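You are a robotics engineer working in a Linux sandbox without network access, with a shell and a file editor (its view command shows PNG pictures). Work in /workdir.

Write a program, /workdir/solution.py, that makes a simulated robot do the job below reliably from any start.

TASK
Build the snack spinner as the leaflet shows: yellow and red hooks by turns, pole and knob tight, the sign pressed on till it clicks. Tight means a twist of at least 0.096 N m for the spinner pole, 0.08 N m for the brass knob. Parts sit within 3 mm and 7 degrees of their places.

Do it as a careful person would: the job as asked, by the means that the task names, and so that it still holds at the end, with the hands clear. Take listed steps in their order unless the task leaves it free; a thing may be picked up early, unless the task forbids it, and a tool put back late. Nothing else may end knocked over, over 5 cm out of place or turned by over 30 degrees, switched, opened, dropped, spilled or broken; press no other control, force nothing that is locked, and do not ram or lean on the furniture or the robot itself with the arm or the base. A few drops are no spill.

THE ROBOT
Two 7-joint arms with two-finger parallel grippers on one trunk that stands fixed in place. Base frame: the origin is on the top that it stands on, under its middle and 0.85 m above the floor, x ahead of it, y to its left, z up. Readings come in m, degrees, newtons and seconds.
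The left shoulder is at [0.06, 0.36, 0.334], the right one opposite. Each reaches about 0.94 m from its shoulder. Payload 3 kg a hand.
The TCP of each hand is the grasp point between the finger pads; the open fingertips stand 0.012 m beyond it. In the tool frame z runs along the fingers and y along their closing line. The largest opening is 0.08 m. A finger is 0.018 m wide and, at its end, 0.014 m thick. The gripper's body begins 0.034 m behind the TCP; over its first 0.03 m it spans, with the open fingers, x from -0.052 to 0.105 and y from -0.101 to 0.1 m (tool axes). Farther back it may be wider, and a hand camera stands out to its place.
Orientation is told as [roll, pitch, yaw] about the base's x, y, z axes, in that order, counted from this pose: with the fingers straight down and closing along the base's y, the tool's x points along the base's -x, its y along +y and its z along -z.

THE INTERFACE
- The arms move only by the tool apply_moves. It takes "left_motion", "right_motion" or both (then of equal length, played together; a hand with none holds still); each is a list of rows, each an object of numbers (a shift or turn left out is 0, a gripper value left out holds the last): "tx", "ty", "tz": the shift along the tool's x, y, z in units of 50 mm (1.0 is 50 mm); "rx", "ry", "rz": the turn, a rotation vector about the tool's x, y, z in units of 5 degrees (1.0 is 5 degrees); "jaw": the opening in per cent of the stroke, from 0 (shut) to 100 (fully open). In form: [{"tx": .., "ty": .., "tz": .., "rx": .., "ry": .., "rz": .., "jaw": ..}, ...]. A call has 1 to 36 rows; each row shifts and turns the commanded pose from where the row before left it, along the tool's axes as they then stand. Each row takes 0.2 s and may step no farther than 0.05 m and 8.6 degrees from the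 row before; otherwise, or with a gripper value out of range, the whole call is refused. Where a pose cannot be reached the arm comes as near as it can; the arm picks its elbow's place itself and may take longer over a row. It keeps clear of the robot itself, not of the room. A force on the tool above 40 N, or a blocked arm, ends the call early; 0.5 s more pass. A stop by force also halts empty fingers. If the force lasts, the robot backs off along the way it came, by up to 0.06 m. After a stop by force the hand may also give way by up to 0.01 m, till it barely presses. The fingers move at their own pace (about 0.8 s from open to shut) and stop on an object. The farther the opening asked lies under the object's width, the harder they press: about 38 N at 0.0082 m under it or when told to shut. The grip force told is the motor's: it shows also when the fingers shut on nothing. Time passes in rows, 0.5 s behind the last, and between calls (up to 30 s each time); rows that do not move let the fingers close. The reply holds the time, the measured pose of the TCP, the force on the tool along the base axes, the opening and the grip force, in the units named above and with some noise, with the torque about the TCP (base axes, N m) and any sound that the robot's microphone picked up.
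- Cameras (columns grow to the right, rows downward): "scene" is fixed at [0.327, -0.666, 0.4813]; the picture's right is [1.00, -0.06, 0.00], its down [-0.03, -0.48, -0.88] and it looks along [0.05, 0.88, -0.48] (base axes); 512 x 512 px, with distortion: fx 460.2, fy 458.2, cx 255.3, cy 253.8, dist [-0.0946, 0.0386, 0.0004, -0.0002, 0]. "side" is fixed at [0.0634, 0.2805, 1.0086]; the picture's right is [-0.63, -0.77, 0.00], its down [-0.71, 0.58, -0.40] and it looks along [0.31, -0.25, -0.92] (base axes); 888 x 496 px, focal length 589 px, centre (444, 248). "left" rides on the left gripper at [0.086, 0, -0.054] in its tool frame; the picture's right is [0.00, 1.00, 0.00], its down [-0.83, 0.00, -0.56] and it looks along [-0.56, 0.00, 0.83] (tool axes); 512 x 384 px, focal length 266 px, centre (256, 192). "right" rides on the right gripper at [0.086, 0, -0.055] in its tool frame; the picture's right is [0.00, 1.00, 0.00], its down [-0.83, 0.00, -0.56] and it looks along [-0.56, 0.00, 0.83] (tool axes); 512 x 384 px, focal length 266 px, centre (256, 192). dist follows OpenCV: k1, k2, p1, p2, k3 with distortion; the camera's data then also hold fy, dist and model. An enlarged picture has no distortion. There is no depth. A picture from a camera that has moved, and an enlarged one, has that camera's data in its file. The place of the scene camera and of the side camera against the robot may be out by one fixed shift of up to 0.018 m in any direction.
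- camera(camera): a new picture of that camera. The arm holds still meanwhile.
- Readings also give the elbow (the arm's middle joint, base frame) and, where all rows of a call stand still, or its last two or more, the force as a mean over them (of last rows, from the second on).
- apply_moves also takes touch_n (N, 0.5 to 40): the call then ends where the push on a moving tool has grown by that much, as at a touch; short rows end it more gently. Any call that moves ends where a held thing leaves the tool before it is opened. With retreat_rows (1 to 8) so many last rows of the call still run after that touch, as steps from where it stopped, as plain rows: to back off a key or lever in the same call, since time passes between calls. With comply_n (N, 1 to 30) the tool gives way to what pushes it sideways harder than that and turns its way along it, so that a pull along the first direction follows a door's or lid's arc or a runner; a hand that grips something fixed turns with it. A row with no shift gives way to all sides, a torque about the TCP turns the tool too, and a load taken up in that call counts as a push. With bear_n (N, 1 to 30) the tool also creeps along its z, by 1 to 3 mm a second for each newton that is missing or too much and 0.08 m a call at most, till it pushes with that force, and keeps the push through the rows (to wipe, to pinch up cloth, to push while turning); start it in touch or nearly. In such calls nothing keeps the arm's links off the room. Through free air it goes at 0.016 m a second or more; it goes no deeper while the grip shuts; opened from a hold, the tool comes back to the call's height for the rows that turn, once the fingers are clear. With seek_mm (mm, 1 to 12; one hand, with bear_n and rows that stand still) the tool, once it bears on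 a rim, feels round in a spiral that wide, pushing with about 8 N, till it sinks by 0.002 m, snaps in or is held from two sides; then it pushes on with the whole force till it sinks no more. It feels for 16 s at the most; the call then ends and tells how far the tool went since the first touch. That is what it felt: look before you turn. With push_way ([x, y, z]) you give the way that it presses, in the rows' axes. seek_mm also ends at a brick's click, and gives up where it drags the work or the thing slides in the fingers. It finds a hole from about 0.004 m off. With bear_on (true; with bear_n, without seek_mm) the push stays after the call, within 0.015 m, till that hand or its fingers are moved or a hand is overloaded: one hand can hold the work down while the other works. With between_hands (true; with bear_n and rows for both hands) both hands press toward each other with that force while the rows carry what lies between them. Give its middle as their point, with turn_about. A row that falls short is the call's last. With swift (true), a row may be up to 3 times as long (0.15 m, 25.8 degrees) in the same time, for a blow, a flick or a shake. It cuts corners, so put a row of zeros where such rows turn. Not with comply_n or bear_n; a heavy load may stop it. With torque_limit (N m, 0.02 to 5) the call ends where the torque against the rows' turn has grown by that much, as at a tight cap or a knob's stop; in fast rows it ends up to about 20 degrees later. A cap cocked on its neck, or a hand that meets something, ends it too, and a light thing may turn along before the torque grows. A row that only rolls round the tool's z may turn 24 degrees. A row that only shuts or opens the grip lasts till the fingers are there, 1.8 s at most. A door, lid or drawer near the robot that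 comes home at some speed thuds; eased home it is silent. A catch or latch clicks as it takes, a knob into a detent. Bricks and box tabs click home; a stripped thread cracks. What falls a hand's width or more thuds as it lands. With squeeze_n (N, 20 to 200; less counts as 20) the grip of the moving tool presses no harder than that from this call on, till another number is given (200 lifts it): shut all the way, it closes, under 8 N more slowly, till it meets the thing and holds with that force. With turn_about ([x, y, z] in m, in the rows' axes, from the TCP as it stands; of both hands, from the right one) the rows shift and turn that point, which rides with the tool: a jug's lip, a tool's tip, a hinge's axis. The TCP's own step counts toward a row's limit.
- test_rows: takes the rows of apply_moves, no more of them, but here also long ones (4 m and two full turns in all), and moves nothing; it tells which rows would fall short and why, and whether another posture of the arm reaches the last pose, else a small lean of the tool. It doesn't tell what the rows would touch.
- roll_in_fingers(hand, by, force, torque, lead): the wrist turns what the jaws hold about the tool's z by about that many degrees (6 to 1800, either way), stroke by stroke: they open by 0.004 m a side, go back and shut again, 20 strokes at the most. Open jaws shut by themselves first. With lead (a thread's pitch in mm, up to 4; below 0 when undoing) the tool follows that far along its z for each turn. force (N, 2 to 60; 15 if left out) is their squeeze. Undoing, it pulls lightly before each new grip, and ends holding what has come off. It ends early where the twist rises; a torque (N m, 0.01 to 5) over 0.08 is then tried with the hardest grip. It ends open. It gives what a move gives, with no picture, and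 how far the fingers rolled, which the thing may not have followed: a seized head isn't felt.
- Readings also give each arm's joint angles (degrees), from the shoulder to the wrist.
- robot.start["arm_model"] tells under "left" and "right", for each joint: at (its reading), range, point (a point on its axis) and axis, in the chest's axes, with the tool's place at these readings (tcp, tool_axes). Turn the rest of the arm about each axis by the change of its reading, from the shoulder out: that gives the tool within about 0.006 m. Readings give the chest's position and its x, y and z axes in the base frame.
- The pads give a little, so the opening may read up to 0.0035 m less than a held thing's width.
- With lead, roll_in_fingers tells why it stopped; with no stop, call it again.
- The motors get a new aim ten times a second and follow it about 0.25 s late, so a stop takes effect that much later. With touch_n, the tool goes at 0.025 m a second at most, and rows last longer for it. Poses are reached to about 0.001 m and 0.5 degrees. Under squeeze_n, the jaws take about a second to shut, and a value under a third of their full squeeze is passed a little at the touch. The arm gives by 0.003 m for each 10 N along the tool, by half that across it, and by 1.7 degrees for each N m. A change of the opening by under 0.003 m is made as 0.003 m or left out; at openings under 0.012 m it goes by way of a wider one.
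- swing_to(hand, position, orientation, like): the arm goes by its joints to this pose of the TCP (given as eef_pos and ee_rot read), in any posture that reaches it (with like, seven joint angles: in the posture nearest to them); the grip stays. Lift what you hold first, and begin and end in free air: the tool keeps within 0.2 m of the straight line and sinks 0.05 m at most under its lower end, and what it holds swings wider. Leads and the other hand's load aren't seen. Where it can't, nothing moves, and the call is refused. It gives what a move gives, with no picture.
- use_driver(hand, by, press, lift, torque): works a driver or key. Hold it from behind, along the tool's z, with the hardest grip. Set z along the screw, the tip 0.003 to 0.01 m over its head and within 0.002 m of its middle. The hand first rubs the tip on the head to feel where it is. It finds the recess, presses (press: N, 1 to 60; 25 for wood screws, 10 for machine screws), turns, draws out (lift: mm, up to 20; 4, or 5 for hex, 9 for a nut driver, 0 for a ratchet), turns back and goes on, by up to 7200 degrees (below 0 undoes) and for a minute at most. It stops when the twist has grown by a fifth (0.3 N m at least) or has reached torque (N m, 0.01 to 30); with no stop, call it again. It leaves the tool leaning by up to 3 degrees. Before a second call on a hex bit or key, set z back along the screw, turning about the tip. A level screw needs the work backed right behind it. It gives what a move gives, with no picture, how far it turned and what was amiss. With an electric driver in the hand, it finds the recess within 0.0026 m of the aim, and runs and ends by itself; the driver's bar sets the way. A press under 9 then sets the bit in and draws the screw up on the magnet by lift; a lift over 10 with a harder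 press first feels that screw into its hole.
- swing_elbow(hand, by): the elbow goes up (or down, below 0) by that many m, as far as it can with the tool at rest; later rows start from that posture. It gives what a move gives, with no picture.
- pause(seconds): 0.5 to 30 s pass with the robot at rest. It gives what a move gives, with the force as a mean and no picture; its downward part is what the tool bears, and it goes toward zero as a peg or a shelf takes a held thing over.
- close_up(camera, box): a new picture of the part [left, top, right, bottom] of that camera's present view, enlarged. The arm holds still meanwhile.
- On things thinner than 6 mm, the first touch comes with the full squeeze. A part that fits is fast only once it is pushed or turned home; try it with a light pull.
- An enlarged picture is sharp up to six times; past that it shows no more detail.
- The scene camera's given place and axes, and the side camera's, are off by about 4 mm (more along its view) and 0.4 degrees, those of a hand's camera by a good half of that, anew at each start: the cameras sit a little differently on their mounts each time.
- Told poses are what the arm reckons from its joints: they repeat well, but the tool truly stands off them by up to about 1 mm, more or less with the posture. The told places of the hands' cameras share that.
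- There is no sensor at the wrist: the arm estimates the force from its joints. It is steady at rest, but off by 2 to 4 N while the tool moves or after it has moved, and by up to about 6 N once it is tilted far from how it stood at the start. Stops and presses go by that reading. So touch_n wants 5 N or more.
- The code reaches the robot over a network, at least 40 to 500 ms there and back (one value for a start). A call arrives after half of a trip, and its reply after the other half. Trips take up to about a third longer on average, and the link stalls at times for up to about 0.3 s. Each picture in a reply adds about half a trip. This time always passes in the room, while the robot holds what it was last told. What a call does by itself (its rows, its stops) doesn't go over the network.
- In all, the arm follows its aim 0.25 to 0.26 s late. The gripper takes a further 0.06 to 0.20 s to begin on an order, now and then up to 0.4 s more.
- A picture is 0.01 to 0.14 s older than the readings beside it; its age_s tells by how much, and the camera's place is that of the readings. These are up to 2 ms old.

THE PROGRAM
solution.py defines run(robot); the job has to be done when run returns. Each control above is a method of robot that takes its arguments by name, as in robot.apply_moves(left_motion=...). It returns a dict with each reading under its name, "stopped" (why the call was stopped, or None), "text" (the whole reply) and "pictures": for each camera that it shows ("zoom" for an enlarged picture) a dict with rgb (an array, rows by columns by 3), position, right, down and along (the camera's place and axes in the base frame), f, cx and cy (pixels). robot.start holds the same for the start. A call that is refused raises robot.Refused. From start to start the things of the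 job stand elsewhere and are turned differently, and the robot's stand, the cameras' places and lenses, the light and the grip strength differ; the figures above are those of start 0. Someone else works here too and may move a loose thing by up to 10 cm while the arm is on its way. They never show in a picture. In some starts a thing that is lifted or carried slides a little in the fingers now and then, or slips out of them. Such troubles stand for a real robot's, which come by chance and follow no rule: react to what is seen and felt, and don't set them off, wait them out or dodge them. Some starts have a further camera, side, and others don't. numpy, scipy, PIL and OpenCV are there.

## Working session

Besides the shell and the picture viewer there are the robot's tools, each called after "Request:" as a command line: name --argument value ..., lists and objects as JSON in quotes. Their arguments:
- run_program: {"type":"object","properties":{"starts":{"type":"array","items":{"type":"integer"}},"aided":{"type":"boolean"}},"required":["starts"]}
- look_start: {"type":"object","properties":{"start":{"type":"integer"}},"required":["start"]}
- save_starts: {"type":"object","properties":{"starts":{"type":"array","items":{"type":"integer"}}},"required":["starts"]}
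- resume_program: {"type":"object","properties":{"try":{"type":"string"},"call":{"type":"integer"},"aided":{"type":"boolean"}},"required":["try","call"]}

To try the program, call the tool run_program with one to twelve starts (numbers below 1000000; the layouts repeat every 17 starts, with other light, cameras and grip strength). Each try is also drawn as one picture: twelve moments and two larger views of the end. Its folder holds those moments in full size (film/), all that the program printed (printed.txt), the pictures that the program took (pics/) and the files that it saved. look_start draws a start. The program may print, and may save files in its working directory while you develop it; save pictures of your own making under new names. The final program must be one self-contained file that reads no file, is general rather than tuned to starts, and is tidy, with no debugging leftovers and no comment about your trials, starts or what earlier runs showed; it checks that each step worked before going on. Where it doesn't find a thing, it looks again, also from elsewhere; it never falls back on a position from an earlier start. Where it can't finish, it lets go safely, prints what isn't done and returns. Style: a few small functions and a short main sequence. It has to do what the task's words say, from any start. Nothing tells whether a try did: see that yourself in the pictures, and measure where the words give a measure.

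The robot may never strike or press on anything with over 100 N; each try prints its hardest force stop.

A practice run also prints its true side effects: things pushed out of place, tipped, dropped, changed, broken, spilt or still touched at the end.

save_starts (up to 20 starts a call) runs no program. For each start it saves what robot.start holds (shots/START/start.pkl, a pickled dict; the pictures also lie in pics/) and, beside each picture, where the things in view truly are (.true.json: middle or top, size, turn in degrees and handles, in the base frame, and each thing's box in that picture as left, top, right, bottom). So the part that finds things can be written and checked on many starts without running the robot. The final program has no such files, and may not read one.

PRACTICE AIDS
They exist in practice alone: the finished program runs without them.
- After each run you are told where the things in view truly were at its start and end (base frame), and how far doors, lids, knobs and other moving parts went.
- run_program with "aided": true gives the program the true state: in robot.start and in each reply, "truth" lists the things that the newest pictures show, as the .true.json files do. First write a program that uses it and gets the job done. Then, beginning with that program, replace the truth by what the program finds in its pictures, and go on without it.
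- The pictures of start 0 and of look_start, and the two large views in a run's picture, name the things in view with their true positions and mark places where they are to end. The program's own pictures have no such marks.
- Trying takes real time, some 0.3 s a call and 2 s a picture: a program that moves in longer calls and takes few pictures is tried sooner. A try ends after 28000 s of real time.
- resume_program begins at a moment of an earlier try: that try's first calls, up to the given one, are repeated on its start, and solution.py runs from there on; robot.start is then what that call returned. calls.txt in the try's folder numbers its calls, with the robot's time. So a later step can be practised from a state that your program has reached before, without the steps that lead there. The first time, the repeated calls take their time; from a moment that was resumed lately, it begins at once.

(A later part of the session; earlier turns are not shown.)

```bash
cd /workdir && cat fin/1.py
```

```text
"""Build the snack spinner: pole, bearing ring, hub, brass knob, yellow and red hooks by turns, and the sign.

Each part is modelled by a few boxes and cylinders, and is found by fitting their edges to pictures from the hands'
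cameras. Poses are 4 x 4 matrices; lengths are in metres unless millimetres are named, angles in degrees.
The main sequence is run(), at the end of the file.
"""
import itertools
import re

import cv2
import numpy as np
from numpy.linalg import inv, norm
from scipy.spatial.transform import Rotation

X, Y, Z = 0, 1, 2
MM = 0.001
RANDOM = np.random.default_rng(0)


class Trouble(Exception):
    """A step did not work out."""


# ---------------------------------------------------------------- poses

def shift(x=0.0, y=0.0, z=0.0):
    T = np.eye(4)
    T[:3, 3] = x, y, z
    return T


def turn(axis, degrees):
    """A turn about a coordinate axis; an array of angles gives a stack of poses."""
    a = np.radians(degrees)
    i, j = (axis + 1) % 3, (axis + 2) % 3
    T = np.zeros(np.shape(a) + (4, 4)) + np.eye(4)
    T[..., i, i] = T[..., j, j] = np.cos(a)
    T[..., j, i], T[..., i, j] = np.sin(a), -np.sin(a)
    return T


def pose(position, rotvec):
    T = shift(*position)
    T[:3, :3] = Rotation.from_rotvec(rotvec).as_matrix()
    return T


def rotvec_of(T):
    return Rotation.from_matrix(T[:3, :3]).as_rotvec()


def above(T, height):
    return shift(z=height) @ T


def differ(a, b, distance, degrees):
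    change = inv(a) @ b
    return norm(change[:3, 3]) > distance or np.degrees(norm(rotvec_of(change))) > degrees


def between(a, b, count):
    """So many evenly spaced poses that lead on from a and end at b."""
    change = inv(a) @ b
    return [a @ pose(change[:3, 3] * s, rotvec_of(change) * s) for s in np.linspace(0, 1, count + 1)[1:]]


def grid(reach, step):
    """Shifts up to that far along x, y and z."""
    axes = [np.arange(-round(r / s), round(r / s) + 1) * s for r, s in np.broadcast(reach, step)]
    return np.array([shift(*p) for p in itertools.product(*axes)])


def carry(T, points):
    """Points moved by a pose, or by each of a stack of poses."""
    return np.asarray(points) @ np.swapaxes(T[..., :3, :3], -1, -2) + T[..., None, :3, 3]


def unit(v):
    return v / (norm(v, axis=-1, keepdims=True) + 1e-12)


def heading(v):
    return np.degrees(np.arctan2(v[Y], v[X]))


# ---------------------------------------------------------------- solids: (pose, half sizes, whether round)

def box(xs, ys, zs, at=np.eye(4)):
    low, high = np.array([xs, ys, zs], float).T
    return at @ shift(*(low + high) / 2), (high - low) / 2, False


def bar(xs, ys, zs, at=np.eye(4)):
    """A box given in millimetres."""
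    return box(*np.array([xs, ys, zs]) * MM, at)


def rod(radius, z0, z1, at=np.eye(4)):
    """A cylinder along z, given in millimetres."""
    return at @ shift(z=(z0 + z1) / 2 * MM), np.array([radius, radius, (z1 - z0) / 2]) * MM, True


def placed(T, solids):
    return [(T @ at, half, is_round) for at, half, is_round in solids]


def balls_around(solids):
    """Balls (x, y, z, radius) strung along the longest side of each solid."""
    balls = []
    for at, half, _ in solids:
        long, radius = half.argmax(), np.sort(half)[1]
        reach = half[long] - radius
        for s in np.linspace(-reach, reach, int(2 * reach / 0.02) + 2):
            balls.append((*(at[:3, 3] + s * at[:3, long]), radius))
    return balls


def moved_balls(T, balls):
    balls = np.asarray(balls, float)
    centres = carry(T, balls[:, :3])
    return np.concatenate([centres, np.broadcast_to(balls[:, 3:], centres.shape[:-1] + (1,))], -1)


def ball_gap(a, b):
    """The least gap between two sets of balls."""
    squares = (a[..., :, None, :3] ** 2).sum(-1) + (b[..., None, :, :3] ** 2).sum(-1)
    squares = squares - 2 * a[..., :3] @ np.swapaxes(b[..., :3], -1, -2)
    return (np.sqrt(abs(squares)) - a[..., :, None, 3] - b[..., None, :, 3]).min((-1, -2))


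def gaps_to(balls, solids):
    """The gap between a set of balls and each of the solids."""
    at, half, is_round = map(np.array, zip(*solids))
    back, half, centres = (a.astype(np.float32) for a in (inv(at), half, balls[..., :3]))
    x, y, z = (abs(centres @ back[:, k, :3].T + back[:, k, 3]) for k in (X, Y, Z))
    sides = [p - h for p, h in zip((np.where(is_round, np.hypot(x, y), x), y, z), half.T)]
    sides[Y] = np.where(is_round, sides[X], sides[Y])
    x, y, z = (np.maximum(side, 0) for side in sides)
    outside = np.sqrt(x * x + y * y * ~is_round + z * z)
    return (outside + np.minimum(np.maximum.reduce(sides), 0) - balls[..., 3:]).min(-2)


def crowding(gaps, wanted):
    """A cost for gaps that are narrower than wanted; it is prohibitive where there is no gap."""
    return (np.maximum(0, 1 - gaps / wanted) ** 2).sum(-1) + 99 * (gaps.min(-1) <= 0)


def passage(points, eye, solid, growth):
    """Where the ways from the points to the eye enter and leave a solid, as shares of their length."""
    at, half, is_round = solid
    half = half + growth
    p = (points - at[:3, 3]) @ at[:3, :3]
    d = (eye - points) @ at[:3, :3] + 1e-12
    low, high = np.sort([(-half - p) / d, (half - p) / d], 0)
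    enter, leave = np.maximum(low.max(1), 0), np.minimum(high.min(1), 1)
    if is_round:
        a, b = (d[:, :2] ** 2).sum(1), (p[:, :2] * d[:, :2]).sum(1)
        root = np.sqrt(np.maximum(b * b - a * ((p[:, :2] ** 2).sum(1) - half[0] ** 2), 0))
        enter, leave = np.maximum(enter, (-b - root) / a), np.minimum(leave, (-b + root) / a)
    return enter, leave


def hidden(points, eye, solids):
    """Which points lie behind one of the solids, seen from the eye."""
    behind = np.zeros(len(points), bool)
    for solid in solids:
        behind |= np.less(*passage(points, eye, solid, -0.0001))
    return behind


def line(a, b, spacing):
    """Points along a straight edge, each followed by the edge's direction."""
    a, b = np.array(a, float), np.array(b, float)
    count = int(norm(b - a) / spacing)
    return np.c_[a + np.outer((np.arange(count) + 0.5) / max(count, 1), b - a), np.tile(unit(b - a), (count, 1))]


def edges_of(solid, eye, spacing):
    """Points on the rims, corners and outline of a solid, each followed by its edge's direction."""
    at, half, is_round = solid
    if is_round:
        radius, _, height = half
        a = np.linspace(0, 2 * np.pi, int(2 * np.pi * radius / spacing) + 6, endpoint=False)
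        edges = [np.c_[radius * np.cos(a), radius * np.sin(a), z + 0 * a, -np.sin(a), np.cos(a), 0 * a]
                 for z in {-height, height}]
        x, y, _ = carry(inv(at), [eye])[0]
        for side in (-1, 1) if np.hypot(x, y) > radius else ():
            b = np.arctan2(y, x) + side * np.arccos(radius / np.hypot(x, y))
            edges.append(line(*[(radius * np.cos(b), radius * np.sin(b), z) for z in (-height, height)], spacing))
    else:
        corners = sorted(set(itertools.product(*zip(-half, half))))
        edges = [line(a, b, spacing) for a, b in itertools.combinations(corners, 2)
                 if np.count_nonzero(np.subtract(a, b)) == 1]
    edges = np.concatenate(edges)
    return np.c_[carry(at, edges[:, :3]), edges[:, 3:] @ at[:3, :3].T]


class Shape:
    """The form of a part: its solids, and the holes and marks on them."""

    def __init__(self, solids, holes=()):
        self.solids, self.holes = list(solids), list(holes)
        body = self.solids or self.holes
        corners = np.concatenate([carry(at, [half, -half]) for at, half, _ in body])
        self.low, self.high = corners.min(0), corners.max(0)
        self.middle, self.radius = (self.low + self.high) / 2, (self.high - self.low).max() / 2
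        self.points = np.concatenate([edges_of(solid, np.zeros(3), self.radius / 10)[:, :3] for solid in body])

    def moved(self, T):
        return Shape(placed(T, self.solids), placed(T, self.holes))

    def extent(self, T):
        """The middle of the part at that pose, and a radius that takes it in with room to spare."""
        return carry(T, [self.middle])[0], self.radius + 0.012

    def exposed(self, T, view, screens):
        """How well the view can show the part: 1 if all of it is in the picture and little behind the screens."""
        points = carry(T, self.points)
        free = np.mean(~hidden(points, view.eye[:3, 3], view.screens + screens))
        return np.mean(view.shows(points)) * min(1, free / 0.7)

    def outline(self, T, view, screens=()):
        """Points on the edges that the view shows, each followed by its edge's direction, in the part's frame."""
        eye = carry(inv(T), [view.eye[:3, 3]])[0]
        spacing = max(0.0003, 5 * norm(eye - self.middle) / view.f)
        edges = [edges_of(solid, eye, spacing) for solid in self.solids]
        exits = [edge[:, :3] for edge in edges]
        for hole in self.holes:
            edges.append(edges_of(hole, eye, spacing))
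            inside = edges[-1][:, :3]
            exits.append(inside + passage(inside, eye, hole, 0.00001)[1][:, None] * (eye - inside))
        edges, exits = np.concatenate(edges), np.concatenate(exits)
        covered = hidden(exits, eye, self.solids + placed(inv(T), view.screens + list(screens)))
        return edges[view.shows(carry(T, edges[:, :3])) & ~covered]


# ---------------------------------------------------------------- pictures

NUDGES = np.array([pose(v[:3], v[3:]) for v in np.eye(6) * 1e-6])  # for the slopes of a fit


def told_eye(picture):
    """The pose of a picture's camera: x to the right, y down and z ahead."""
    eye = shift(*picture["position"])
    eye[:3, :3] = Rotation.from_matrix(np.transpose([picture[k] for k in ("right", "down", "along")])).as_matrix()
    return eye


class View:
    """A picture, the pose of the camera that took it, and the robot's own solids that screen things from it."""

    def __init__(self, picture, eye, screens):
        self.picture, self.rgb = picture, picture["rgb"]
        self.eye, self.screens, self.blurred = eye, screens, {}
        self.f, self.centre = picture["f"], np.array([picture["cx"], picture["cy"]]) - 0.5
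        self.size = np.array(self.rgb.shape[1::-1])

    def project(self, points):
        p = (points - self.eye[:3, 3]) @ self.eye[:3, :3]
        return self.centre + self.f * p[..., :2] / np.maximum(p[..., 2:], 1e-4)

    def shows(self, points):
        pixels = self.project(points)
        return ((pixels > 4) & (pixels < self.size - 4)).all(-1)

    def trace(self, T, edges):
        """Where the edges of a part at that pose lie in the picture, and their normals there."""
        pixels = self.project(carry(T, edges[:, :3]))
        along = unit(self.project(carry(T, edges[:, :3] + 1e-4 * edges[:, 3:])) - pixels)
        return pixels, along[..., ::-1] * [1, -1]

    def rays(self, pixels):
        flat = (np.asarray(pixels, float) - self.centre) / self.f
        return unit(np.concatenate([flat, np.ones(flat.shape[:-1] + (1,))], -1)) @ self.eye[:3, :3].T

    def on_table(self, pixels):
        rays = self.rays(pixels)
        return self.eye[:3, 3] - rays * self.eye[Z, 3] / np.minimum(rays[..., 2:], -1e-3)

    def sample(self, pixels, blur):
        """The blurred colours at these pixels, on a scale that evens out the grain."""
        if blur not in self.blurred:
            self.blurred[blur] = cv2.GaussianBlur(np.sqrt(self.rgb.astype(np.float32) + 8) * 16, (0, 0), blur)
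        columns, rows = np.moveaxis(pixels.astype(np.float32), -1, 0)
        return cv2.remap(self.blurred[blur], columns, rows, cv2.INTER_LINEAR, borderMode=cv2.BORDER_REPLICATE)

    def coloured(self, hues, saturation=0.3):
        """The pixels with a hue in that range, once the colour cast is taken out."""
        rgb = cv2.GaussianBlur(self.rgb.astype(np.float32), (0, 0), 1) + 4
        hsv = cv2.cvtColor(rgb / np.median(rgb / rgb.mean(-1, keepdims=True), (0, 1)), cv2.COLOR_RGB2HSV)
        return ((hsv[..., 0] - hues[0]) % 360 < hues[1] - hues[0]) & (hsv[..., 1] > saturation)


def rarity(normals):
    """Weights under which the short ends of a long part count as much as its sides."""
    return np.minimum(1, 25 / ((normals @ normals.T) ** 16).sum(1))


def find_edges(view, pixels, normals, reach):
    """For each pixel the offset along its normal to the likeliest edge, and how clear that edge is (0 to 1)."""
    steps = np.arange(-reach - 2, reach + 3) * 1.0
    along = normals[:, ::-1] * [1, -1]
    spots = pixels[:, None] + steps[:, None] * normals[:, None]
    profiles = [view.sample(spots + s * along[:, None], 0.9 if reach < 8 else 1.4) for s in (-2, 0, 2)]
    slope = norm(sum(profile[:, 2:] - profile[:, :-2] for profile in profiles), axis=-1) / 6
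    askew = norm(profiles[2] - profiles[0], axis=-1)[:, 2:-2] / 4
    left, middle, right = slope[:, :-2], slope[:, 1:-1], slope[:, 2:]
    clear = middle ** 2 / (middle ** 2 + (1.5 * askew) ** 2 + 2.5 ** 2) * (middle >= left) * (middle >= right)
    best = (clear * middle ** 0.25 * np.exp(-(steps[2:-2] / reach) ** 2)).argmax(1)
    pick = np.arange(len(best)), best
    offset = steps[2:-2][best] + 0.5 * (left - right)[pick] / np.minimum((left - 2 * middle + right)[pick], -1e-6)
    return offset, clear[pick]


def matches(shape, T, view, screens, reach):
    """A row for each point of the outline: its gap to an edge, how clear that is, its weight and its six slopes."""
    edges = shape.outline(T, view, screens)
    if len(edges) == 0:
        return np.zeros((0, 9))
    pixels, normals = view.trace(T, edges)
    slopes = ((view.project(carry(T @ NUDGES, edges[:, :3])) - pixels) * normals).sum(-1).T / 1e-6
    return np.column_stack([*find_edges(view, pixels, normals, reach), rarity(normals), slopes])


def fit(shape, T, views, play, screens=(), prior=None):
    """Refine a part's pose until its edges lie on those in the views.

    play holds how far the part may be from its prior pose: along and about its own x, y and z.
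    The result is the pose and its quality: the share of the edges that were found there.
    """
    prior = T if prior is None else prior
    weight = 1 / np.r_[play[:3], np.radians(play[3:])] ** 2
    for reach in (8, 5, 3, 2, 2):
        rows = np.concatenate([matches(shape, T, view, screens, reach) for view in views])
        if len(rows) < 15:
            return T, 0.0
        (gaps, clears, shares), slopes = rows[:, :3].T, rows[:, 3:]
        away = inv(prior) @ T
        away, step = np.r_[away[:3, 3], rotvec_of(away)], np.zeros(6)
        for scale in reach * np.array([1, 0.6, 0.4, 0.3]):
            trusted = slopes.T * (0.3 * shares * clears / (1 + ((gaps - slopes @ step) / scale) ** 2) ** 2)
            step = np.linalg.solve(trusted @ slopes + np.diag(weight), trusted @ gaps - weight * away)
        T = T @ pose(step[:3], step[3:])
    return T, (clears * np.exp(-(gaps - slopes @ step) ** 2 / 3)) @ shares / (shares.sum() + 10)


def support(shape, T, views, poses, blur, screens=()):
    """For each of the poses, all near T, how much contrast there is along the part's edges."""
    score = np.zeros(len(poses))
    for view in views:
        edges = shape.outline(T, view, screens)
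        if len(edges) == 0:
            continue
        shares = np.cumsum(rarity(view.trace(T, edges)[1]))
        pixels, normals = view.trace(poses, edges[np.unique(np.searchsorted(shares, np.linspace(0, shares[-1], 80)))])
        across, along = (norm(view.sample(pixels + way, blur) - view.sample(pixels - way, blur), axis=-1)
                         for way in (blur * normals, blur * normals[..., ::-1] * [1, -1]))
        score += (across ** 2 / (across ** 2 + (2 * along) ** 2 + 10 ** 2)).sum(1) / (pixels.shape[1] + 5)
    return score


def likeliest(poses, scores, count, marks, apart):
    """The best few of the poses, such that some of the marks lie that far apart between any two."""
    poses, best = poses[np.argsort(-scores)[:3000]], []
    while len(poses) and len(best) < count:
        best.append(poses[0])
        poses = poses[norm(carry(poses, marks) - carry(poses[0], marks), axis=-1).max(1) > apart]
    return best


def fits(shape, guesses, views, moves, play, screens=()):
    """Fit the part from the first guess and from the likeliest of the poses that moves() gives round each guess."""
    poses = [moves(T) for T in guesses]
    scores = [support(shape, T, views, near, 4, screens) for T, near in zip(guesses, poses)]
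    pixel = norm(views[0].eye[:3, 3] - carry(guesses[0], [shape.middle])) / views[0].f
    seeds = likeliest(np.concatenate(poses), np.concatenate(scores), 6, [shape.low, shape.high], 12 * pixel)
    return [fit(shape, T, views, play, screens) for T in guesses[:1] + seeds]


def best_fit(shape, guess, views, poses, play, screens=()):
    """The pose near the guess that fits best, and its quality."""
    def merit(found):
        away = inv(guess) @ found[0]
        return found[1] - 0.03 * np.log1p((np.r_[away[:3, 3], np.degrees(rotvec_of(away))] / play) ** 2).sum()

    return max(fits(shape, [guess], views, lambda _: poses, play, screens), key=merit)
```

```bash
cd /workdir && cat mkf.sh wrap.py e16.py e15.py; cat h.py; ls; ls runs* 2>/dev/null | head
```

```text
# usage: sh mkf.sh [extra files]   (no extras: the final file)
cd /workdir; cat fin/[1-4].py > final.py; cat final.py "$@" > solution.py
awk 'length>120{print FILENAME":"FNR": "length}' final.py; python3 chk.py final.py | grep -v "unused local"; python3 -c "import solution"


# ---- logging wrappers
import pickle
LOG = []
_print = print
def debug(*a):
    with open('log.txt', 'a') as f: _print(*[np.round(x, 2) if isinstance(x, (np.ndarray, float)) else x for x in a], file=f)
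def print(*a, **k):
    _print(*a, **k); debug('!!', *a)
np.set_printoptions(suppress=True, linewidth=200)
def keep(tag, views, shape, T):
    for v in views:
        im = v.rgb[:, :, ::-1].copy()
        p = shape.outline(T, v)[:, :3]
        for u in v.project(carry(T, p)): cv2.circle(im, tuple(int(x * 16) for x in u), 12, (255, 0, 255), -1, cv2.LINE_AA, 4)
        cv2.putText(im, '%d %s' % (len(LOG), tag), (3, 14), 0, 0.5, (0, 255, 255), 1)
        cv2.imwrite('k%03d.jpg' % len(LOG), im); LOG.append(0)
def say(A, tag):
    r = A.cell.readings
    debug('  ' + tag, A.name, 't=%.0f' % r['time_s'], (A.tool[:3, 3] * 1000).round(1), 'F', A.read('ft_force').round(1), 'w', A.width * 1000, 'g', A.read('grip_force'), '|', str(r['stopped'])[:70])
def wrap(f):
    name = f.__name__[1:]; old = globals()[name]
    globals()[name] = lambda *a, **k: f(old, *a, **k)
FITS = []
@wrap
def _best_fit(old, shape, guess, views, *a, **k):
    r = old(shape, guess, views, *a, **k); FITS.append((r, views, shape)); return r
@wrap
def _locate(old, part, views, *a, **k):
    P = part.pose; FITS.clear()
    try: old(part, views, *a, **k)
    finally:
        T = FITS[0][0][0] if part.pose is None else part.pose; D = inv(P) @ T; q = np.array([f[0][1] for f in FITS])
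        debug("  locate", part.name, q, T[:3, 3] * 1000, D[:3, 3] * 1000, np.degrees(rotvec_of(D)).round(1), 'k%d' % len(LOG)); keep("%s %.2f" % (part.name, q.max()), views, part.shape, T)
@wrap
def _measure_grip(old, arm):
    g = arm.grip; FITS.clear()
    try: old(arm)
    finally:
        D = arm.grip @ inv(g); (T, q), views, shape = FITS[0]
        debug("  held", arm.held.name, float(q), D[:3, 3] * 1000, np.degrees(rotvec_of(D)).round(1), 'k%d' % len(LOG)); keep("held %.2f" % q, views, shape, arm.tool @ D)
@wrap
def _recognise(old, part, guess, view, screens):
    r = old(part, guess, view, screens)
    if r[0] > 0.3: debug('  seen', part.name, float(r[0]), (carry(r[1], [part.shape.middle])[0] * 1000).round(), 'k%d' % len(LOG)); keep("%s %.2f" % (part.name, r[0]), [view], part.shape, r[1])
    return r
@wrap
def _hover(old, cell, part, *a):
    arm, hold = old(cell, part, *a); debug('grip', part.name, arm.name, arm.joints.round(), 't', cell.readings['time_s']); return arm, hold
@wrap
def _lower(old, arm, seat):
    h = old(arm, seat); say(arm, 'down %.1f' % (h * 1000)); return h
TW = []
@wrap
def _stroke(old, *a, **k):
    t = old(*a, **k)
    if k: TW.append(t)
    return t
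@wrap
def _screw(old, *a, **k):
    TW.clear()
    try: old(*a, **k)
    finally: debug('  twists', np.array(TW))
@wrap
def _guide(old, cell, hooks, moves):
    debug('guide', hooks[0].base.name, 'turn', heading(moves[-1][:3, 0]), 'x', moves[-1][0, 3] * 1000); old(cell, hooks, moves)
@wrap
def _find_bottles(old, cell):
    r = old(cell); debug('room', [(at[1, 3] + h[1]) * 1000 for at, h, _ in r]); return r
STEP = []
@wrap
def _persist(old, cell, step, part, *d):
    debug('== checkpoint', len(STEP), part.name, 't', cell.readings['time_s']); STEP.append(0); old(cell, step, part, *d)
_call = Arm.call
def _c(s, control, **k):
    try: return _call(s, control, **k)
    finally:
        r = s.cell.readings
        if r['stopped'] and 'touch_n' not in k or 'heard' in r['text']: say(s, 'event %s %s' % (control, re.findall(r"heard: *(\w+)", r["text"])))
Arm.call = _c
_weigh = Arm.weigh
def _w(s):
    w = _weigh(s); debug('  weigh', float(w)); return w
Arm.weigh = _w

TEST = dict(rng=None, count=None, done=set())
@wrap
def _take(old, cell, part, seats=()):
    if TEST['rng'] is None: TEST['rng'] = np.random.default_rng(int(cell.robot.start['pictures']['left']['rgb'].sum()))
    TEST['count'] = None
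    if part not in TEST['done']:
        TEST['done'].add(part)
        if len(seats) and TEST['rng'].random() < (0.55 if part in cell.hooks else 1 if part is cell.sign else 0.3):
            TEST['count'] = int(TEST['rng'].integers(2, 7))
    return old(cell, part, seats)
def slip(s):
    TEST['count'] = None
    debug('DROP', s.held.name, ((s.tool @ s.grip)[:3, 3] * 1000).round())
    w = s.width; held, s.held = s.held, None
    s.rows([{'jaw': (w + 0.008) / 0.08 * 100}, {}, {}]); s.held = held
    s.jaws(0)
_c2 = Arm.call
def _c3(s, control, **k):
    before = s.tool; r = _c2(s, control, **k)
    if s.held and TEST['count'] and differ(before, s.tool, 0.01, 10):
        TEST['count'] -= 1
        if TEST['count'] == 0: slip(s)
    return r
Arm.call = _c3
@wrap
def _measure_grip(old, arm):
    if TEST['count']: slip(arm)
    old(arm)
@wrap
def _set_down(old, cell, arm):
    old(cell, arm); say(arm, 'set down')
@wrap
def _fetch_out(old, cell, part):
    debug('FETCH', part.name, (part.pose[:3, 3] * 1000).round()); old(cell, part)
@wrap
def _hand_over(old, cell, part):
    debug('HANDOVER', part.name); old(cell, part); debug('handed')
@wrap
def _persist(old, cell, step, part, *d):
    try: old(cell, step, part, *d)
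    except Trouble as t:
        if part not in cell.hooks: raise
        print('SKIP', t); withdraw(cell); cell.hooks.remove(part); cell.parts.remove(part)
        find_parts(cell); find_hooks(cell)
def print(*a, **k):
    debug('!!', *a)
    if not a[0].startswith('Trouble'): _print(*a, **k)

FORCED = {}
@wrap
def _line_up(old, cell, arm, seats, then):
    part = arm.held
    if part not in cell.hooks or part is cell.hooks[1] or part is cell.hooks[4]:
        FORCED[part] = FORCED.get(part, 0) + 1
        if FORCED[part] <= 3 and not part.dropped: raise Trouble('forced')
    return old(cell, arm, seats, then)
@wrap
def _set_down(old, cell, arm):
    old(cell, arm); say(arm, 'set down')
import final, pickle, glob, time, sys
from final import *
np.set_printoptions(suppress=True,linewidth=200,precision=3)
RUNS={int(d.split('start')[1])%17:d for d in glob.glob('/workdir/runs/06[67]_*')}
def load(layout,step,edge=0.008):
    st=pickle.load(open(f'{RUNS[layout]}/ck{step}.pkl','rb'))
    class S: start=dict(st['readings'],pictures=dict(left=None,right=None))
    c=Cell(S); ps=c.parts+[c.leaflet]
    for p,(b,T) in zip(ps,st['poses']): p.base,p.place=None if b is None else ps[b],T
    c.room=list(st['extra']['room']); c.unseen=[]
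    at,h,_=c.room[0]; c.edge=at[1,3]+h[1]+edge; c.room[0]=box((0.2,1),(-1,c.edge),(0,0.28))
    return c
def job(c,step):
    return [(c.pole,seats_at(26.5)),(c.ring,seats_at(172)),(c.hub,seats_at(180)),(c.knob,seats_at(210))][step] if step<4 else (c.sign,seats_at(233.5,heading(c.hub.place[:3,X])+np.arange(0,360,60)))
b1.py
b2.py
b3.py
base.py
cal.py
cell0.py
chk.py
ck5.pkl
dims.py
drops.py
e1.py
e10.py
e11.py
e12.py
e13.py
e14.py
e15.py
e16.py
e2.py
e3.py
e4.py
e5.py
e6a.py
e6b.py
e6c.py
e7.py
e8.py
e9.py
err.pkl
fin
final.py
fing.py
g.py
h.py
h1.py
h2.py
h3.py
h4.py
h5.py
h6.py
heldset.py
hfit.py
keep073
kin.py
last.sh
log.txt
logs.py
main.py
mk.sh
mkf.sh
mont.py
off.py
old
pics
q1.py
q10.py
q2.py
q3.py
q4.py
q5.py
q6.py
q7.py
q8.py
q9.py
rep.py
res.py
runs
shots
solution.py
src
start0
sub.py
surveys
sv.py
sv2.py
t.py
t2.py
t3.py
t4.py
tools_sum.py
top.py
wrap.py
x1.py
x2.py
x3.py
x4.py
002_start0
003_start0
004_start0
005_start0
006_start3
007_start12
007_start3
007_start4
007_start8
008_start20
```

```bash
cd /workdir && ls -d runs/073*; d=runs/073_start106; grep -n "event\|!!\|DROP\|== check\|FETCH\|HANDOVER\|set down\|^grip" $d/log.txt | cut -c1-190 | tail -75
```

```text
runs/073_start104
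runs/073_start105
runs/073_start106
runs/073_start107
runs/073_start108
runs/073_start109
runs/073_start110
runs/073_start111
runs/073_start112
runs/073_start113
runs/073_start116
runs/073_start132
64:grip hub left [ 70.  17.   2. 142. -39.  21. -72.] t 709.0
74:== checkpoint 3 brass knob t 785.5
75:grip brass knob left [ 59.  29.   7. 119.  -6.  32.   7.] t 803.0
84:grip brass knob right [ 11.   9.  48. 120.  -8.  55. -42.] t 894.4
90:== checkpoint 4 yellow hook t 1272.3
92:grip red hook left [ 16.   7. -22. 158.  10.  16.  88.] t 1291.5
101:grip yellow hook right [ 70.  49.   6.  90.  32.  16. -56.] t 1365.9
112:== checkpoint 5 yellow hook t 1437.5
113:grip yellow hook right [ 65.  55.   8.  74.   1.  38. -32.] t 1452.4
124:== checkpoint 6 yellow hook t 1525.3
125:grip yellow hook left [ 74.  16. -72. 160.  -0.  18. 102.] t 1554.7
129:DROP yellow hook [381.  94. 302.]
130:  event apply_moves ['thud'] left t=1583 [368.3 107.9 318.8] F [-0.5  0.6 -1.2] w 14.9 g 0.1 | None
131:!! Trouble at the yellow hook: the yellow hook slipped out of the fingers.
137:FETCH yellow hook [487. 163.  11.]
138:grip yellow hook right [ 42.  38.  -1. 119. -47. -10.  36.] t 1693.6
140:!! Trouble at the yellow hook: no hand can take the yellow hook.
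141:  event swing_to [] right t=1711 [ 475.5 -179.3  201.2] F [0.4 0.3 0.7] w 43.9 g 0.0 | stopped (right hand): the force on the tool passed its limit at 728 N 
142:!! Trouble at the yellow hook: the right arm was stopped: stopped (right hand): the force on the tool passed its limit at 728 N (the readings are from after the stop); the commanded pose
143:FETCH yellow hook [491. 159.   4.]
144:HANDOVER yellow hook
145:!! Trouble at the yellow hook: no hand can take the yellow hook.
146:FETCH yellow hook [491. 159.   4.]
147:HANDOVER yellow hook
148:!! Trouble at the yellow hook: no hand can take the yellow hook.
149:FETCH yellow hook [491. 159.   4.]
150:HANDOVER yellow hook
151:!! Trouble at the yellow hook: no hand can take the yellow hook.
152:FETCH yellow hook [491. 159.   4.]
153:HANDOVER yellow hook
154:!! Trouble at the yellow hook: no hand can take the yellow hook.
155:FETCH yellow hook [491. 159.   4.]
156:HANDOVER yellow hook
157:!! Trouble at the yellow hook: no hand can take the yellow hook.
158:!! SKIP the yellow hook could not be fitted
163:== checkpoint 7 red hook t 1749.5
164:grip red hook left [ 47.  -4. -46. 166. -58.  39. -25.] t 1779.1
168:DROP red hook [501. 343. 435.]
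169:  event apply_moves ['thud'] left t=1804 [510.  339.  458.8] F [-0.8 -0.9 -1.5] w 14.5 g 0.1 | None
170:!! Trouble at the red hook: the red hook slipped out of the fingers.
179:grip red hook left [ 93.  16. -87. 167.   6.  16. -80.] t 2012.3
185:!! Trouble at the red hook: the spinner is not where it was.
197:!! Trouble at the red hook: the spinner is not where it was.
212:!! Trouble at the red hook: the spinner is not where it was.
213:  set down left t=2743 [184.6  77.5  86.7] F [-0.7 -0.6 -2.1] w 20.4 g 0.1 | None
216:!! Trouble at the red hook: the spinner is not where it was.
226:FETCH red hook [589. 373.  13.]
227:grip red hook left [  0.  24.  -2. 132. 122.  29.  31.] t 3017.8
229:!! Trouble at the red hook: no hand can take the red hook.
230:FETCH red hook [598. 374.   5.]
231:HANDOVER red hook
232:!! Trouble at the red hook: no hand can take the red hook.
233:FETCH red hook [598. 374.   5.]
234:HANDOVER red hook
235:!! Trouble at the red hook: no hand can take the red hook.
236:!! SKIP the red hook could not be fitted
241:== checkpoint 8 red hook t 3059.6
242:grip red hook right [ 60.  18.  12. 134.   0.  43.  15.] t 3107.9
245:!! Trouble at the red hook: the fingers missed the red hook.
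246:!! Trouble at the red hook: not found: sign.
252:grip red hook right [ 60.  17.  13. 136.   0.  42.  15.] t 3339.8
260:!! Trouble at the red hook: the spinner is not where it was.
263:!! Trouble at the red hook: the spinner is not where it was.
264:  set down right t=3421 [178.3 149.3  94.1] F [ 0.2 -0.2  0.1] w 20.4 g 0.1 | None
273:grip red hook right [ 51.  24.  22. 128.   9.  35.  63.] t 3698.4
276:!! Trouble at the red hook: the fingers missed the red hook.
282:FETCH red hook [161. 169.  10.]
283:HANDOVER red hook
284:grip red hook right [ 71.  24.   4. 139. -23.   2.  23.] t 3832.3
292:!! Trouble at the red hook: the spinner is not where it was.
295:!! Trouble at the red hook: the spinner is not where it was.
304:!! Trouble at the red hook: the spinner is not where it was.
305:!! SKIP the red hook could not be fitted
306:  set down left t=4173 [220.4  83.8  80.9] F [ 0.6 -1.2 -1.1] w 20.7 g 0.2 | None
311:== checkpoint 9 red hook t 4214.0
```

```bash
cd /workdir && cat drops.py; cat h4.py; cat h5.py
```

```text
import glob,re,sys
SH=[('slipped','slip'),('no hand can take','NOHAND'),('not where it was','notwhere'),('missed','missed'),('in the way','inway'),('not found','NOTFOUND'),('no way','NOWAY'),('does not get hold','nohold'),('does not show','noshow'),('does not go on','nogo'),('was stopped','STOPPED'),('not seated','notseated'),('sticks','sticks')]
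for d in sorted(glob.glob('runs/%s_*'%sys.argv[1])):
    print('---',d)
    for blk in open(d+'/log.txt').read().split('== checkpoint ')[1:]:
        out=[]
        for l in blk.split('\n'):
            if l.startswith('DROP'): out.append('DROP'+re.sub(r'[ .]+',' ',l[l.index('['):]))
            elif l.startswith('FETCH'): out.append('at'+re.sub(r'[ .]+',' ',l[l.index('['):]))
            elif 'set down' in l: out.append('set')
            elif l.startswith('DRAG'): out.append('drag')
            elif l.startswith('handed'): out.append('handed')
            elif l.startswith('!! Trouble'): out.append(next((s for k,s in SH if k in l),l[-40:]))
            elif l.startswith('!! SKIP') or l.startswith('!! Stopped'): out.append('=FAIL')
        o=[]
        for x in out:
            if x=='slip' and o and o[-1][0].startswith('DROP'): continue
            if x.startswith('at') and any(y[0]==x for y in o): continue
            if o and o[-1][0]==x: o[-1][1]+=1
            else: o.append([x,1])
        if o: print(' ',blk.split(' t ')[0],':',*[x+('*%d'%n if n>1 else '') for x,n in o])
from h import *
rng=np.random.default_rng(int(sys.argv[3]) if len(sys.argv)>3 else 1)
T_=[0,-20,20,-40,40,60,-60]
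SETS=dict(
 hook=dict(peg=(7.8,[g for side in (90,-90) for sp in (0,180) for g in grips(-2.7,T_,shift(z=-0.009)@turn(Z,side)@turn(Y,-90)@turn(Z,sp))]),
           bar=(15.7,[g for side in (90,-90) for sp in (0,180) for x in (0.014,0.04) for g in grips(-2.7,T_,shift(x,0,0.00785)@turn(X,side)@turn(Z,sp))])),
 sign=dict(sock=(15,[g for sp in (0,180) for g in grips(-6,T_,shift(z=0.003)@turn(Z,90)@turn(Y,-90)@turn(Z,sp))]),
           plate=(49.5,[g for sp in (0,180) for x in (-0.03,0.03) for g in grips(-2,T_,shift(x,0,0.03925)@turn(X,90)@turn(Z,sp))])),
 pole=dict(shaft=(16,[g for side in (90,-90) for z in (0.035,0.07,0.125) for g in grips(-10,T_,shift(z=z)@turn(Y,side))])))
def sample(kind):
    while True:
        L=rng.choice(list(RUNS)); step={'hook':rng.integers(5,10),'sign':10,'pole':0,'ring':1,'hub':2,'knob':3}[kind]
        try: c=load(L,step)
        except FileNotFoundError: continue
        p=c.hooks[step-4] if kind=='hook' else job(c,step)[0]
        a,b=p.pose[:2,3],c.foot.pose[:2,3]
        for _ in range(50):
            xy=a+(b-a)*rng.random()+rng.normal(0,0.06,2); yaw=rng.uniform(0,360)
            lie={'hook':lambda:lying(3.7,[yaw],rng.choice([90,-90]),X),'sign':lambda:lying(5,[yaw],95,X),'pole':lambda:lying(13.3,[yaw],90),'ring':lambda:lying(4),'hub':lambda:lying(11),'knob':lambda:lying(12.6,[yaw],90)}[kind]()[0]
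            T=shift(*xy)@lie@shift(*-p.mark); pts=carry(T,p.shape.points)
            if gaps_to(np.c_[pts,0*pts[:,0]],c.obstacles([p])[1:]).min()>0 and pts[:,0].min()>0.08:
                p.base=None; p.place=T; p.dropped=True; p.fallen=kind in SETS
                return L,step,c,p
if __name__=='__main__':
  kind=sys.argv[1]; res=[]
  for k in range(int(sys.argv[2])):
    L,step,c,p=sample(kind); s=() if p.fallen else job(c,step)[1]
    a=least_cost(grip_options(c,p,p.holds,s)); row=[a<50]
    if a>=50:
        b=least_cost(grip_options(c,p,varied(p,p.holds),s,(),BARELY_OPEN)); row.append(b<50); out={}
        for name,g in SETS.get(kind,{'noseat':p.grasps[0]}).items():
            p.grasps=[g,g]; out[name]=round(float(least_cost(grip_options(c,p,p.holds,(),(),0.01))),1); row.append(out[name]<50)
        print(L,step,(p.pose[:2,3]*1000).round(),'rel',((p.pose-c.foot.pose)[:2,3]*1000).round(),'%.1f'%b,out,flush=True)
    res.append(row)
  print(kind,'plain',np.mean([r[0] for r in res]),'varied',np.mean([any(r[:2]) for r in res]),'A',np.mean([any(r[:3]) for r in res]),'B',np.mean([any(r[:2]+r[3:]) for r in res]),'all',np.mean([any(r) for r in res]))
from h import *
rng=np.random.default_rng(int(sys.argv[2]))
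T_=[0,-15,15,-30,30,45,60,-45]
def bars(yaws,xs=(0.014,0.036)): return [g for side in (90,-90) for sp in (0,180) for x in xs for y in yaws for g in grips(-2.7,T_,shift(x,0,0.00785)@turn(X,side)@turn(Z,sp+y))]
SETS=dict(peg=(7.8,[g for side in (90,-90) for sp in (0,180) for g in grips(-2.7,T_,shift(z=-0.009)@turn(Z,side)@turn(Y,-90)@turn(Z,sp))]),
 bar=(15.7,bars([0])), bar25=(26,bars([-25,25],[0.028])), wire=(3.2,bars([0],[0.06,0.08])), drag=(0,[(shift(y=s*0.0074)@h,c) for h,c in bars(range(0,180,20),[0.01,0.035]) for s in [-np.sign(h[1,2])]]))
def sample():
    while True:
        L=rng.choice(list(RUNS)); step=rng.integers(5,10)
        try: c=load(L,step)
        except FileNotFoundError: continue
        p=c.hooks[step-4]
        a,b=carry(p.pose,[p.mark])[0,:2],c.foot.pose[:2,3]+0.12*unit(rng.normal(0,1,2)+[0,0.5])
        for _ in range(50):
            xy=a+(b-a)*rng.random()+rng.normal(0,0.04,2); yaw=rng.uniform(0,360)
            T=shift(*xy)@lying(3.7,[yaw],rng.choice([90,-90]),X)[0]@shift(*-p.mark)
            at,h,_=c.hook_board.solids[0]
            if (abs(carry(inv(at),[[*xy,0]])[0,:2])<h[:2]).all(): T=above(T,0.0211)
            pts=carry(T,p.shape.points)
            if gaps_to(np.c_[pts,0*pts[:,0]],c.obstacles([p])[1:]).min()>0 and pts[:,0].min()>0.08:
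                p.base=None; p.place=T; p.dropped=True; p.fallen=True
                return L,step,c,p
res=[]
for k in range(int(sys.argv[1])):
    L,step,c,p=sample()
    out={'now':least_cost(grip_options(c,p,p.holds))}
    for name,g in SETS.items():
        p.grasps=[g,g]; out[name]=round(float(least_cost(grip_options(c,p,p.holds,(),(),0.008*(g[0]>0)))),1)
    res.append([v<50 for v in out.values()])
    if not any(res[-1][:3]): print(L,step,(p.pose[:3,3]*1000).round(),'rel',((p.pose-c.foot.pose)[:2,3]*1000).round(),list(out.values())[3:],flush=True)
res=np.array(res); print(list(out),res.mean(0),np.maximum.accumulate(res,1).mean(0),'now+bar',res[:,[0,2]].any(1).mean(),'now+bar+25',res[:,[0,2,3]].any(1).mean())
```

```bash
cd /workdir && for d in runs/0[2-6]*_* runs/07[01]_*; do grep -H -i "slipped\|left the tool" $d/log.txt $d/printed.txt 2>/dev/null | cut -c1-220; done | sort -u | head -50
```

```text
runs/053_start55/log.txt:!! spinner pole: the left hand was stopped: stopped in row 9 (left hand): the held thing left the tool; the commanded pose is now the measured one
runs/053_start55/log.txt:!! spinner pole: the right hand was stopped: stopped in row 8 (right hand): the held thing left the tool; the commanded pose is now the measured one
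runs/053_start55/printed.txt:spinner pole: the left hand was stopped: stopped in row 9 (left hand): the held thing left the tool; the commanded pose is now the measured one
runs/053_start55/printed.txt:spinner pole: the right hand was stopped: stopped in row 8 (right hand): the held thing left the tool; the commanded pose is now the measured one
runs/053_start57/log.txt:!! spinner pole: the right hand was stopped: stopped in row 9 (right hand): the held thing left the tool; the commanded pose is now the measured one
runs/053_start57/printed.txt:spinner pole: the right hand was stopped: stopped in row 9 (right hand): the held thing left the tool; the commanded pose is now the measured one
runs/054_start63/log.txt:!! brass knob: the right hand was stopped: stopped in row 9 (right hand): the held thing left the tool; the commanded pose is now the measured one
runs/054_start63/printed.txt:brass knob: the right hand was stopped: stopped in row 9 (right hand): the held thing left the tool; the commanded pose is now the measured one
runs/054_start66/log.txt:!! yellow hook: the yellow hook slipped out of the fingers
runs/054_start66/printed.txt:yellow hook: the yellow hook slipped out of the fingers
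runs/059_start55/log.txt:!! red hook: the red hook slipped out of the fingers
runs/059_start55/printed.txt:red hook: the red hook slipped out of the fingers
runs/063_start75/log.txt:!! hub: the hub slipped out of the fingers
runs/063_start75/log.txt:!! hub: the right arm was stopped on its way: stopped (right hand): the held thing left the tool; the commanded pose is now the measured one
runs/063_start75/printed.txt:hub: the hub slipped out of the fingers
runs/063_start75/printed.txt:hub: the right arm was stopped on its way: stopped (right hand): the held thing left the tool; the commanded pose is now the measured one
runs/064_start70/log.txt:!! bearing ring: the bearing ring slipped out of the fingers
runs/064_start70/log.txt:!! brass knob: the brass knob slipped out of the fingers
runs/064_start70/log.txt:!! hub: the hub slipped out of the fingers
runs/064_start70/log.txt:!! spinner pole: the spinner pole slipped out of the fingers
runs/064_start70/printed.txt:bearing ring: the bearing ring slipped out of the fingers
runs/064_start70/printed.txt:brass knob: the brass knob slipped out of the fingers
runs/064_start70/printed.txt:hub: the hub slipped out of the fingers
runs/064_start70/printed.txt:spinner pole: the spinner pole slipped out of the fingers
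runs/065_start70/log.txt:!! the hub slipped out of the fingers
runs/065_start70/log.txt:!! the sign slipped out of the fingers
runs/065_start70/log.txt:!! the spinner pole slipped out of the fingers
runs/065_start70/log.txt:!! the yellow hook slipped out of the fingers
runs/065_start70/printed.txt:the hub slipped out of the fingers
runs/065_start70/printed.txt:the sign slipped out of the fingers
runs/065_start70/printed.txt:the spinner pole slipped out of the fingers
runs/065_start70/printed.txt:the yellow hook slipped out of the fingers
runs/066_start78/log.txt:!! brass knob: the brass knob slipped out of the fingers
runs/066_start78/printed.txt:brass knob: the brass knob slipped out of the fingers
runs/067_start82/log.txt:!! spinner pole: the spinner pole slipped out of the fingers
runs/067_start82/printed.txt:spinner pole: the spinner pole slipped out of the fingers
runs/067_start86/log.txt:!! hub: the hub slipped out of the fingers
runs/067_start86/printed.txt:hub: the hub slipped out of the fingers
runs/067_start90/log.txt:!! hub: the hub slipped out of the fingers
runs/067_start90/printed.txt:hub: the hub slipped out of the fingers
runs/068_start102/log.txt:  event swing_to [] right t=456 [433.8 -35.6 114.5] F [-0.8  2.   0.8] w 12.4 g 0.1 | stopped (right hand): the held thing left the tool; the commanded pose
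runs/068_start102/log.txt:!! Trouble at the hub: the hub slipped out of the fingers.
runs/068_start102/printed.txt:Trouble at the hub: the hub slipped out of the fingers.
runs/071_start118/log.txt:  event swing_to ['thud'] right t=1494 [424.1 -29.7 228.2] F [ 2.1 -1.9  0.3] w 0.0 g 28.1 | stopped (right hand): the held thing left the tool; the commanded pose
runs/071_start118/log.txt:!! Trouble at the sign: the sign slipped out of the fingers.
runs/071_start118/printed.txt:Trouble at the sign: the sign slipped out of the fingers.
runs/071_start137/log.txt:  event apply_moves [] right t=1544 [441.8 -35.3 114.2] F [-0.3 -0.9 -0.3] w 0.0 g 31.2 | stopped in row 3 (right hand): the held thing left the tool; the comma
runs/071_start137/log.txt:!! Trouble at the sign: the sign slipped out of the fingers.
runs/071_start137/printed.txt:Trouble at the sign: the sign slipped out of the fingers.
```

```bash
cd /workdir && python3 drops.py 073 | cut -c1-230
```

```text
--- runs/073_start104
  0 spinner pole : DROP[ 402 -216 61 ]
  2 hub : DROP[393 -94 58 ]
  3 brass knob : DROP[398 -67 274 ] inway
  6 yellow hook : DROP[438 403 72 ]
  7 red hook : DROP[411 306 90 ] at[384 277 12 ] inway at[383 276 26 ] handed
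  8 red hook : DROP[424 90 290 ] at[446 156 9 ] set NOHAND at[117 -21 10 ] set NOHAND at[119 -19 4 ] set NOHAND at[119 -20 4 ] set NOHAND at[117 -20 4 ] set NOHAND at[117 -21 4 ] set NOHAND set NOHAND =FAIL
  10 sign : DROP[264 204 287 ] NOTFOUND*7 =FAIL
--- runs/073_start105
  0 spinner pole : DROP[256 176 78 ] at[193 171 17 ] noshow*3 set at[ 203 -104 18 ] handed
  2 hub : notwhere
  4 yellow hook : DROP[220 56 300 ] at[172 31 12 ] set NOHAND at[ 184 -179 5 ] set NOHAND at[ 177 -186 5 ] set NOHAND at[ 168 -190 5 ] set NOHAND at[ 167 -188 5 ] set NOHAND set NOHAND at[ 161 -189 4 ] set NOHAND =FAIL
  6 yellow hook : DROP[343 82 300 ] at[404 74 12 ] set NOHAND at[ 176 -184 5 ] inway at[ 174 -187 4 ] inway at[ 172 -187 4 ] inway at[ 172 -188 4 ] inway at[ 172 -189 5 ] inway at[ 171 -190 4 ] inway =FAIL
  7 red hook : DROP[290 34 300 ]
  8 red hook : sticks
  10 sign : DROP[ 447 -117 59 ]
--- runs/073_start106
  0 spinner pole : DROP[362 43 78 ] at[364 23 17 ] handed
  6 yellow hook : DROP[381 94 302 ] at[487 163 11 ] NOHAND STOPPED at[491 159 4 ] NOHAND*5 =FAIL
  7 red hook : DROP[501 343 435 ] notwhere*3 set notwhere at[589 373 13 ] NOHAND at[598 374 5 ] NOHAND*2 =FAIL
  8 red hook : missed NOTFOUND notwhere*2 set missed at[161 169 10 ] handed notwhere*3 =FAIL set
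--- runs/073_start107
  2 hub : DROP[310 177 256 ]
  4 yellow hook : DROP[421 323 164 ] NOTFOUND*2 NOHAND*5 =FAIL
  5 yellow hook : DROP[534 352 211 ] NOTFOUND*2 NOHAND*5 =FAIL
  10 sign : DROP[416 34 160 ] at[461 31 13 ] handed
--- runs/073_start108
  1 bearing ring : DROP[368 85 257 ] NOHAND*7 =FAIL
--- runs/073_start109
  3 brass knob : DROP[316 4 102 ]
  4 yellow hook : DROP[496 413 121 ]
  6 yellow hook : at[508 396 11 ] NOHAND*8 =FAIL
  7 red hook : DROP[321 185 300 ] at[377 185 10 ] set handed
  9 red hook : DROP[453 523 72 ]
  10 sign : DROP[296 187 286 ] at[317 253 15 ] NOHAND at[317 253 12 ] NOHAND*6 =FAIL
--- runs/073_start110
  0 spinner pole : DROP[ 391 -140 60 ]
  3 brass knob : DROP[341 178 257 ] NOHAND*7 =FAIL
--- runs/073_start111
  0 spinner pole : DROP[325 -84 81 ] at[304 -81 16 ] set handed
  7 red hook : DROP[228 29 301 ]
  9 red hook : at[230 -29 11 ] NOHAND at[229 -29 5 ] NOHAND*7 =FAIL
  10 sign : DROP[370 -17 343 ] at[387 61 9 ] set NOHAND at[384 24 10 ] set NOHAND set NOHAND at[382 24 10 ] set NOHAND at[384 22 10 ] set NOHAND at[385 23 10 ] set NOHAND at[385 22 10 ] set NOHAND =FAIL
--- runs/073_start112
  0 spinner pole : DROP[331 68 78 ] at[396 55 17 ] handed
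  3 brass knob : slip
  5 yellow hook : DROP[476 301 109 ] NOTFOUND*7 =FAIL
  6 yellow hook : DROP[485 388 186 ] notwhere at[221 -20 9 ] handed
  7 red hook : DROP[580 211 272 ] at[494 210 12 ] NOHAND*7 =FAIL
  8 red hook : at[490 209 13 ] NOHAND*8 =FAIL
  9 red hook : at[494 210 12 ] NOHAND*8 =FAIL
  10 sign : DROP[348 190 287 ] at[386 157 14 ] NOHAND at[386 157 15 ] NOHAND*6 =FAIL
--- runs/073_start113
  4 yellow hook : DROP[387 359 111 ] NOTFOUND*7 =FAIL
  5 yellow hook : DROP[433 346 108 ] NOTFOUND*7 =FAIL
  7 red hook : DROP[276 44 300 ]
  8 red hook : at[266 -4 12 ] set NOHAND at[116 4 4 ] set NOHAND at[108 -7 11 ] set NOHAND at[109 -10 11 ] set NOHAND at[109 -11 10 ] set NOHAND at[108 -9 4 ] set NOHAND at[110 -10 10 ] set NOHAND at[109 -10 4 ] notwhere =FAIL
  9 red hook : at[ 69 -68 12 ] set NOHAND at[109 11 4 ] set NOHAND at[108 -2 11 ] set NOHAND at[109 -4 4 ] set NOHAND at[110 -6 4 ] set NOHAND at[111 -15 4 ] set NOHAND at[111 -5 4 ] STOPPED set NOHAND =FAIL
  10 sign : DROP[ 439 -129 59 ] notwhere
--- runs/073_start116
  2 hub : DROP[300 48 256 ]
  3 brass knob : DROP[336 61 256 ]
  4 yellow hook : DROP[279 419 70 ]
  7 red hook : DROP[290 29 300 ]
  9 red hook : at[282 10 9 ] set NOHAND at[121 -17 4 ] set NOHAND at[121 -16 4 ] set NOHAND set NOHAND at[120 -16 13 ] set NOHAND at[122 -18 13 ] set NOHAND at[120 -18 4 ] set NOHAND at[119 -17 4 ] set NOHAND =FAIL
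  10 sign : DROP[308 147 287 ] at[247 200 12 ] NOHAND at[247 200 11 ] NOHAND*6 =FAIL
--- runs/073_start132
  0 spinner pole : DROP[391 -74 70 ] at[394 -41 19 ] handed
  7 red hook : DROP[359 413 71 ]
  8 red hook : DROP[473 283 209 ] inway sticks
  9 red hook : at[601 293 11 ] missed at[604 298 11 ] missed at[603 298 12 ] missed notwhere*2 at[599 295 10 ] notwhere at[597 295 12 ] notwhere at[602 289 11 ] missed =FAIL
  10 sign : DROP[309 177 287 ] at[252 74 12 ] set NOTFOUND*3 at[161 161 14 ] handed
```

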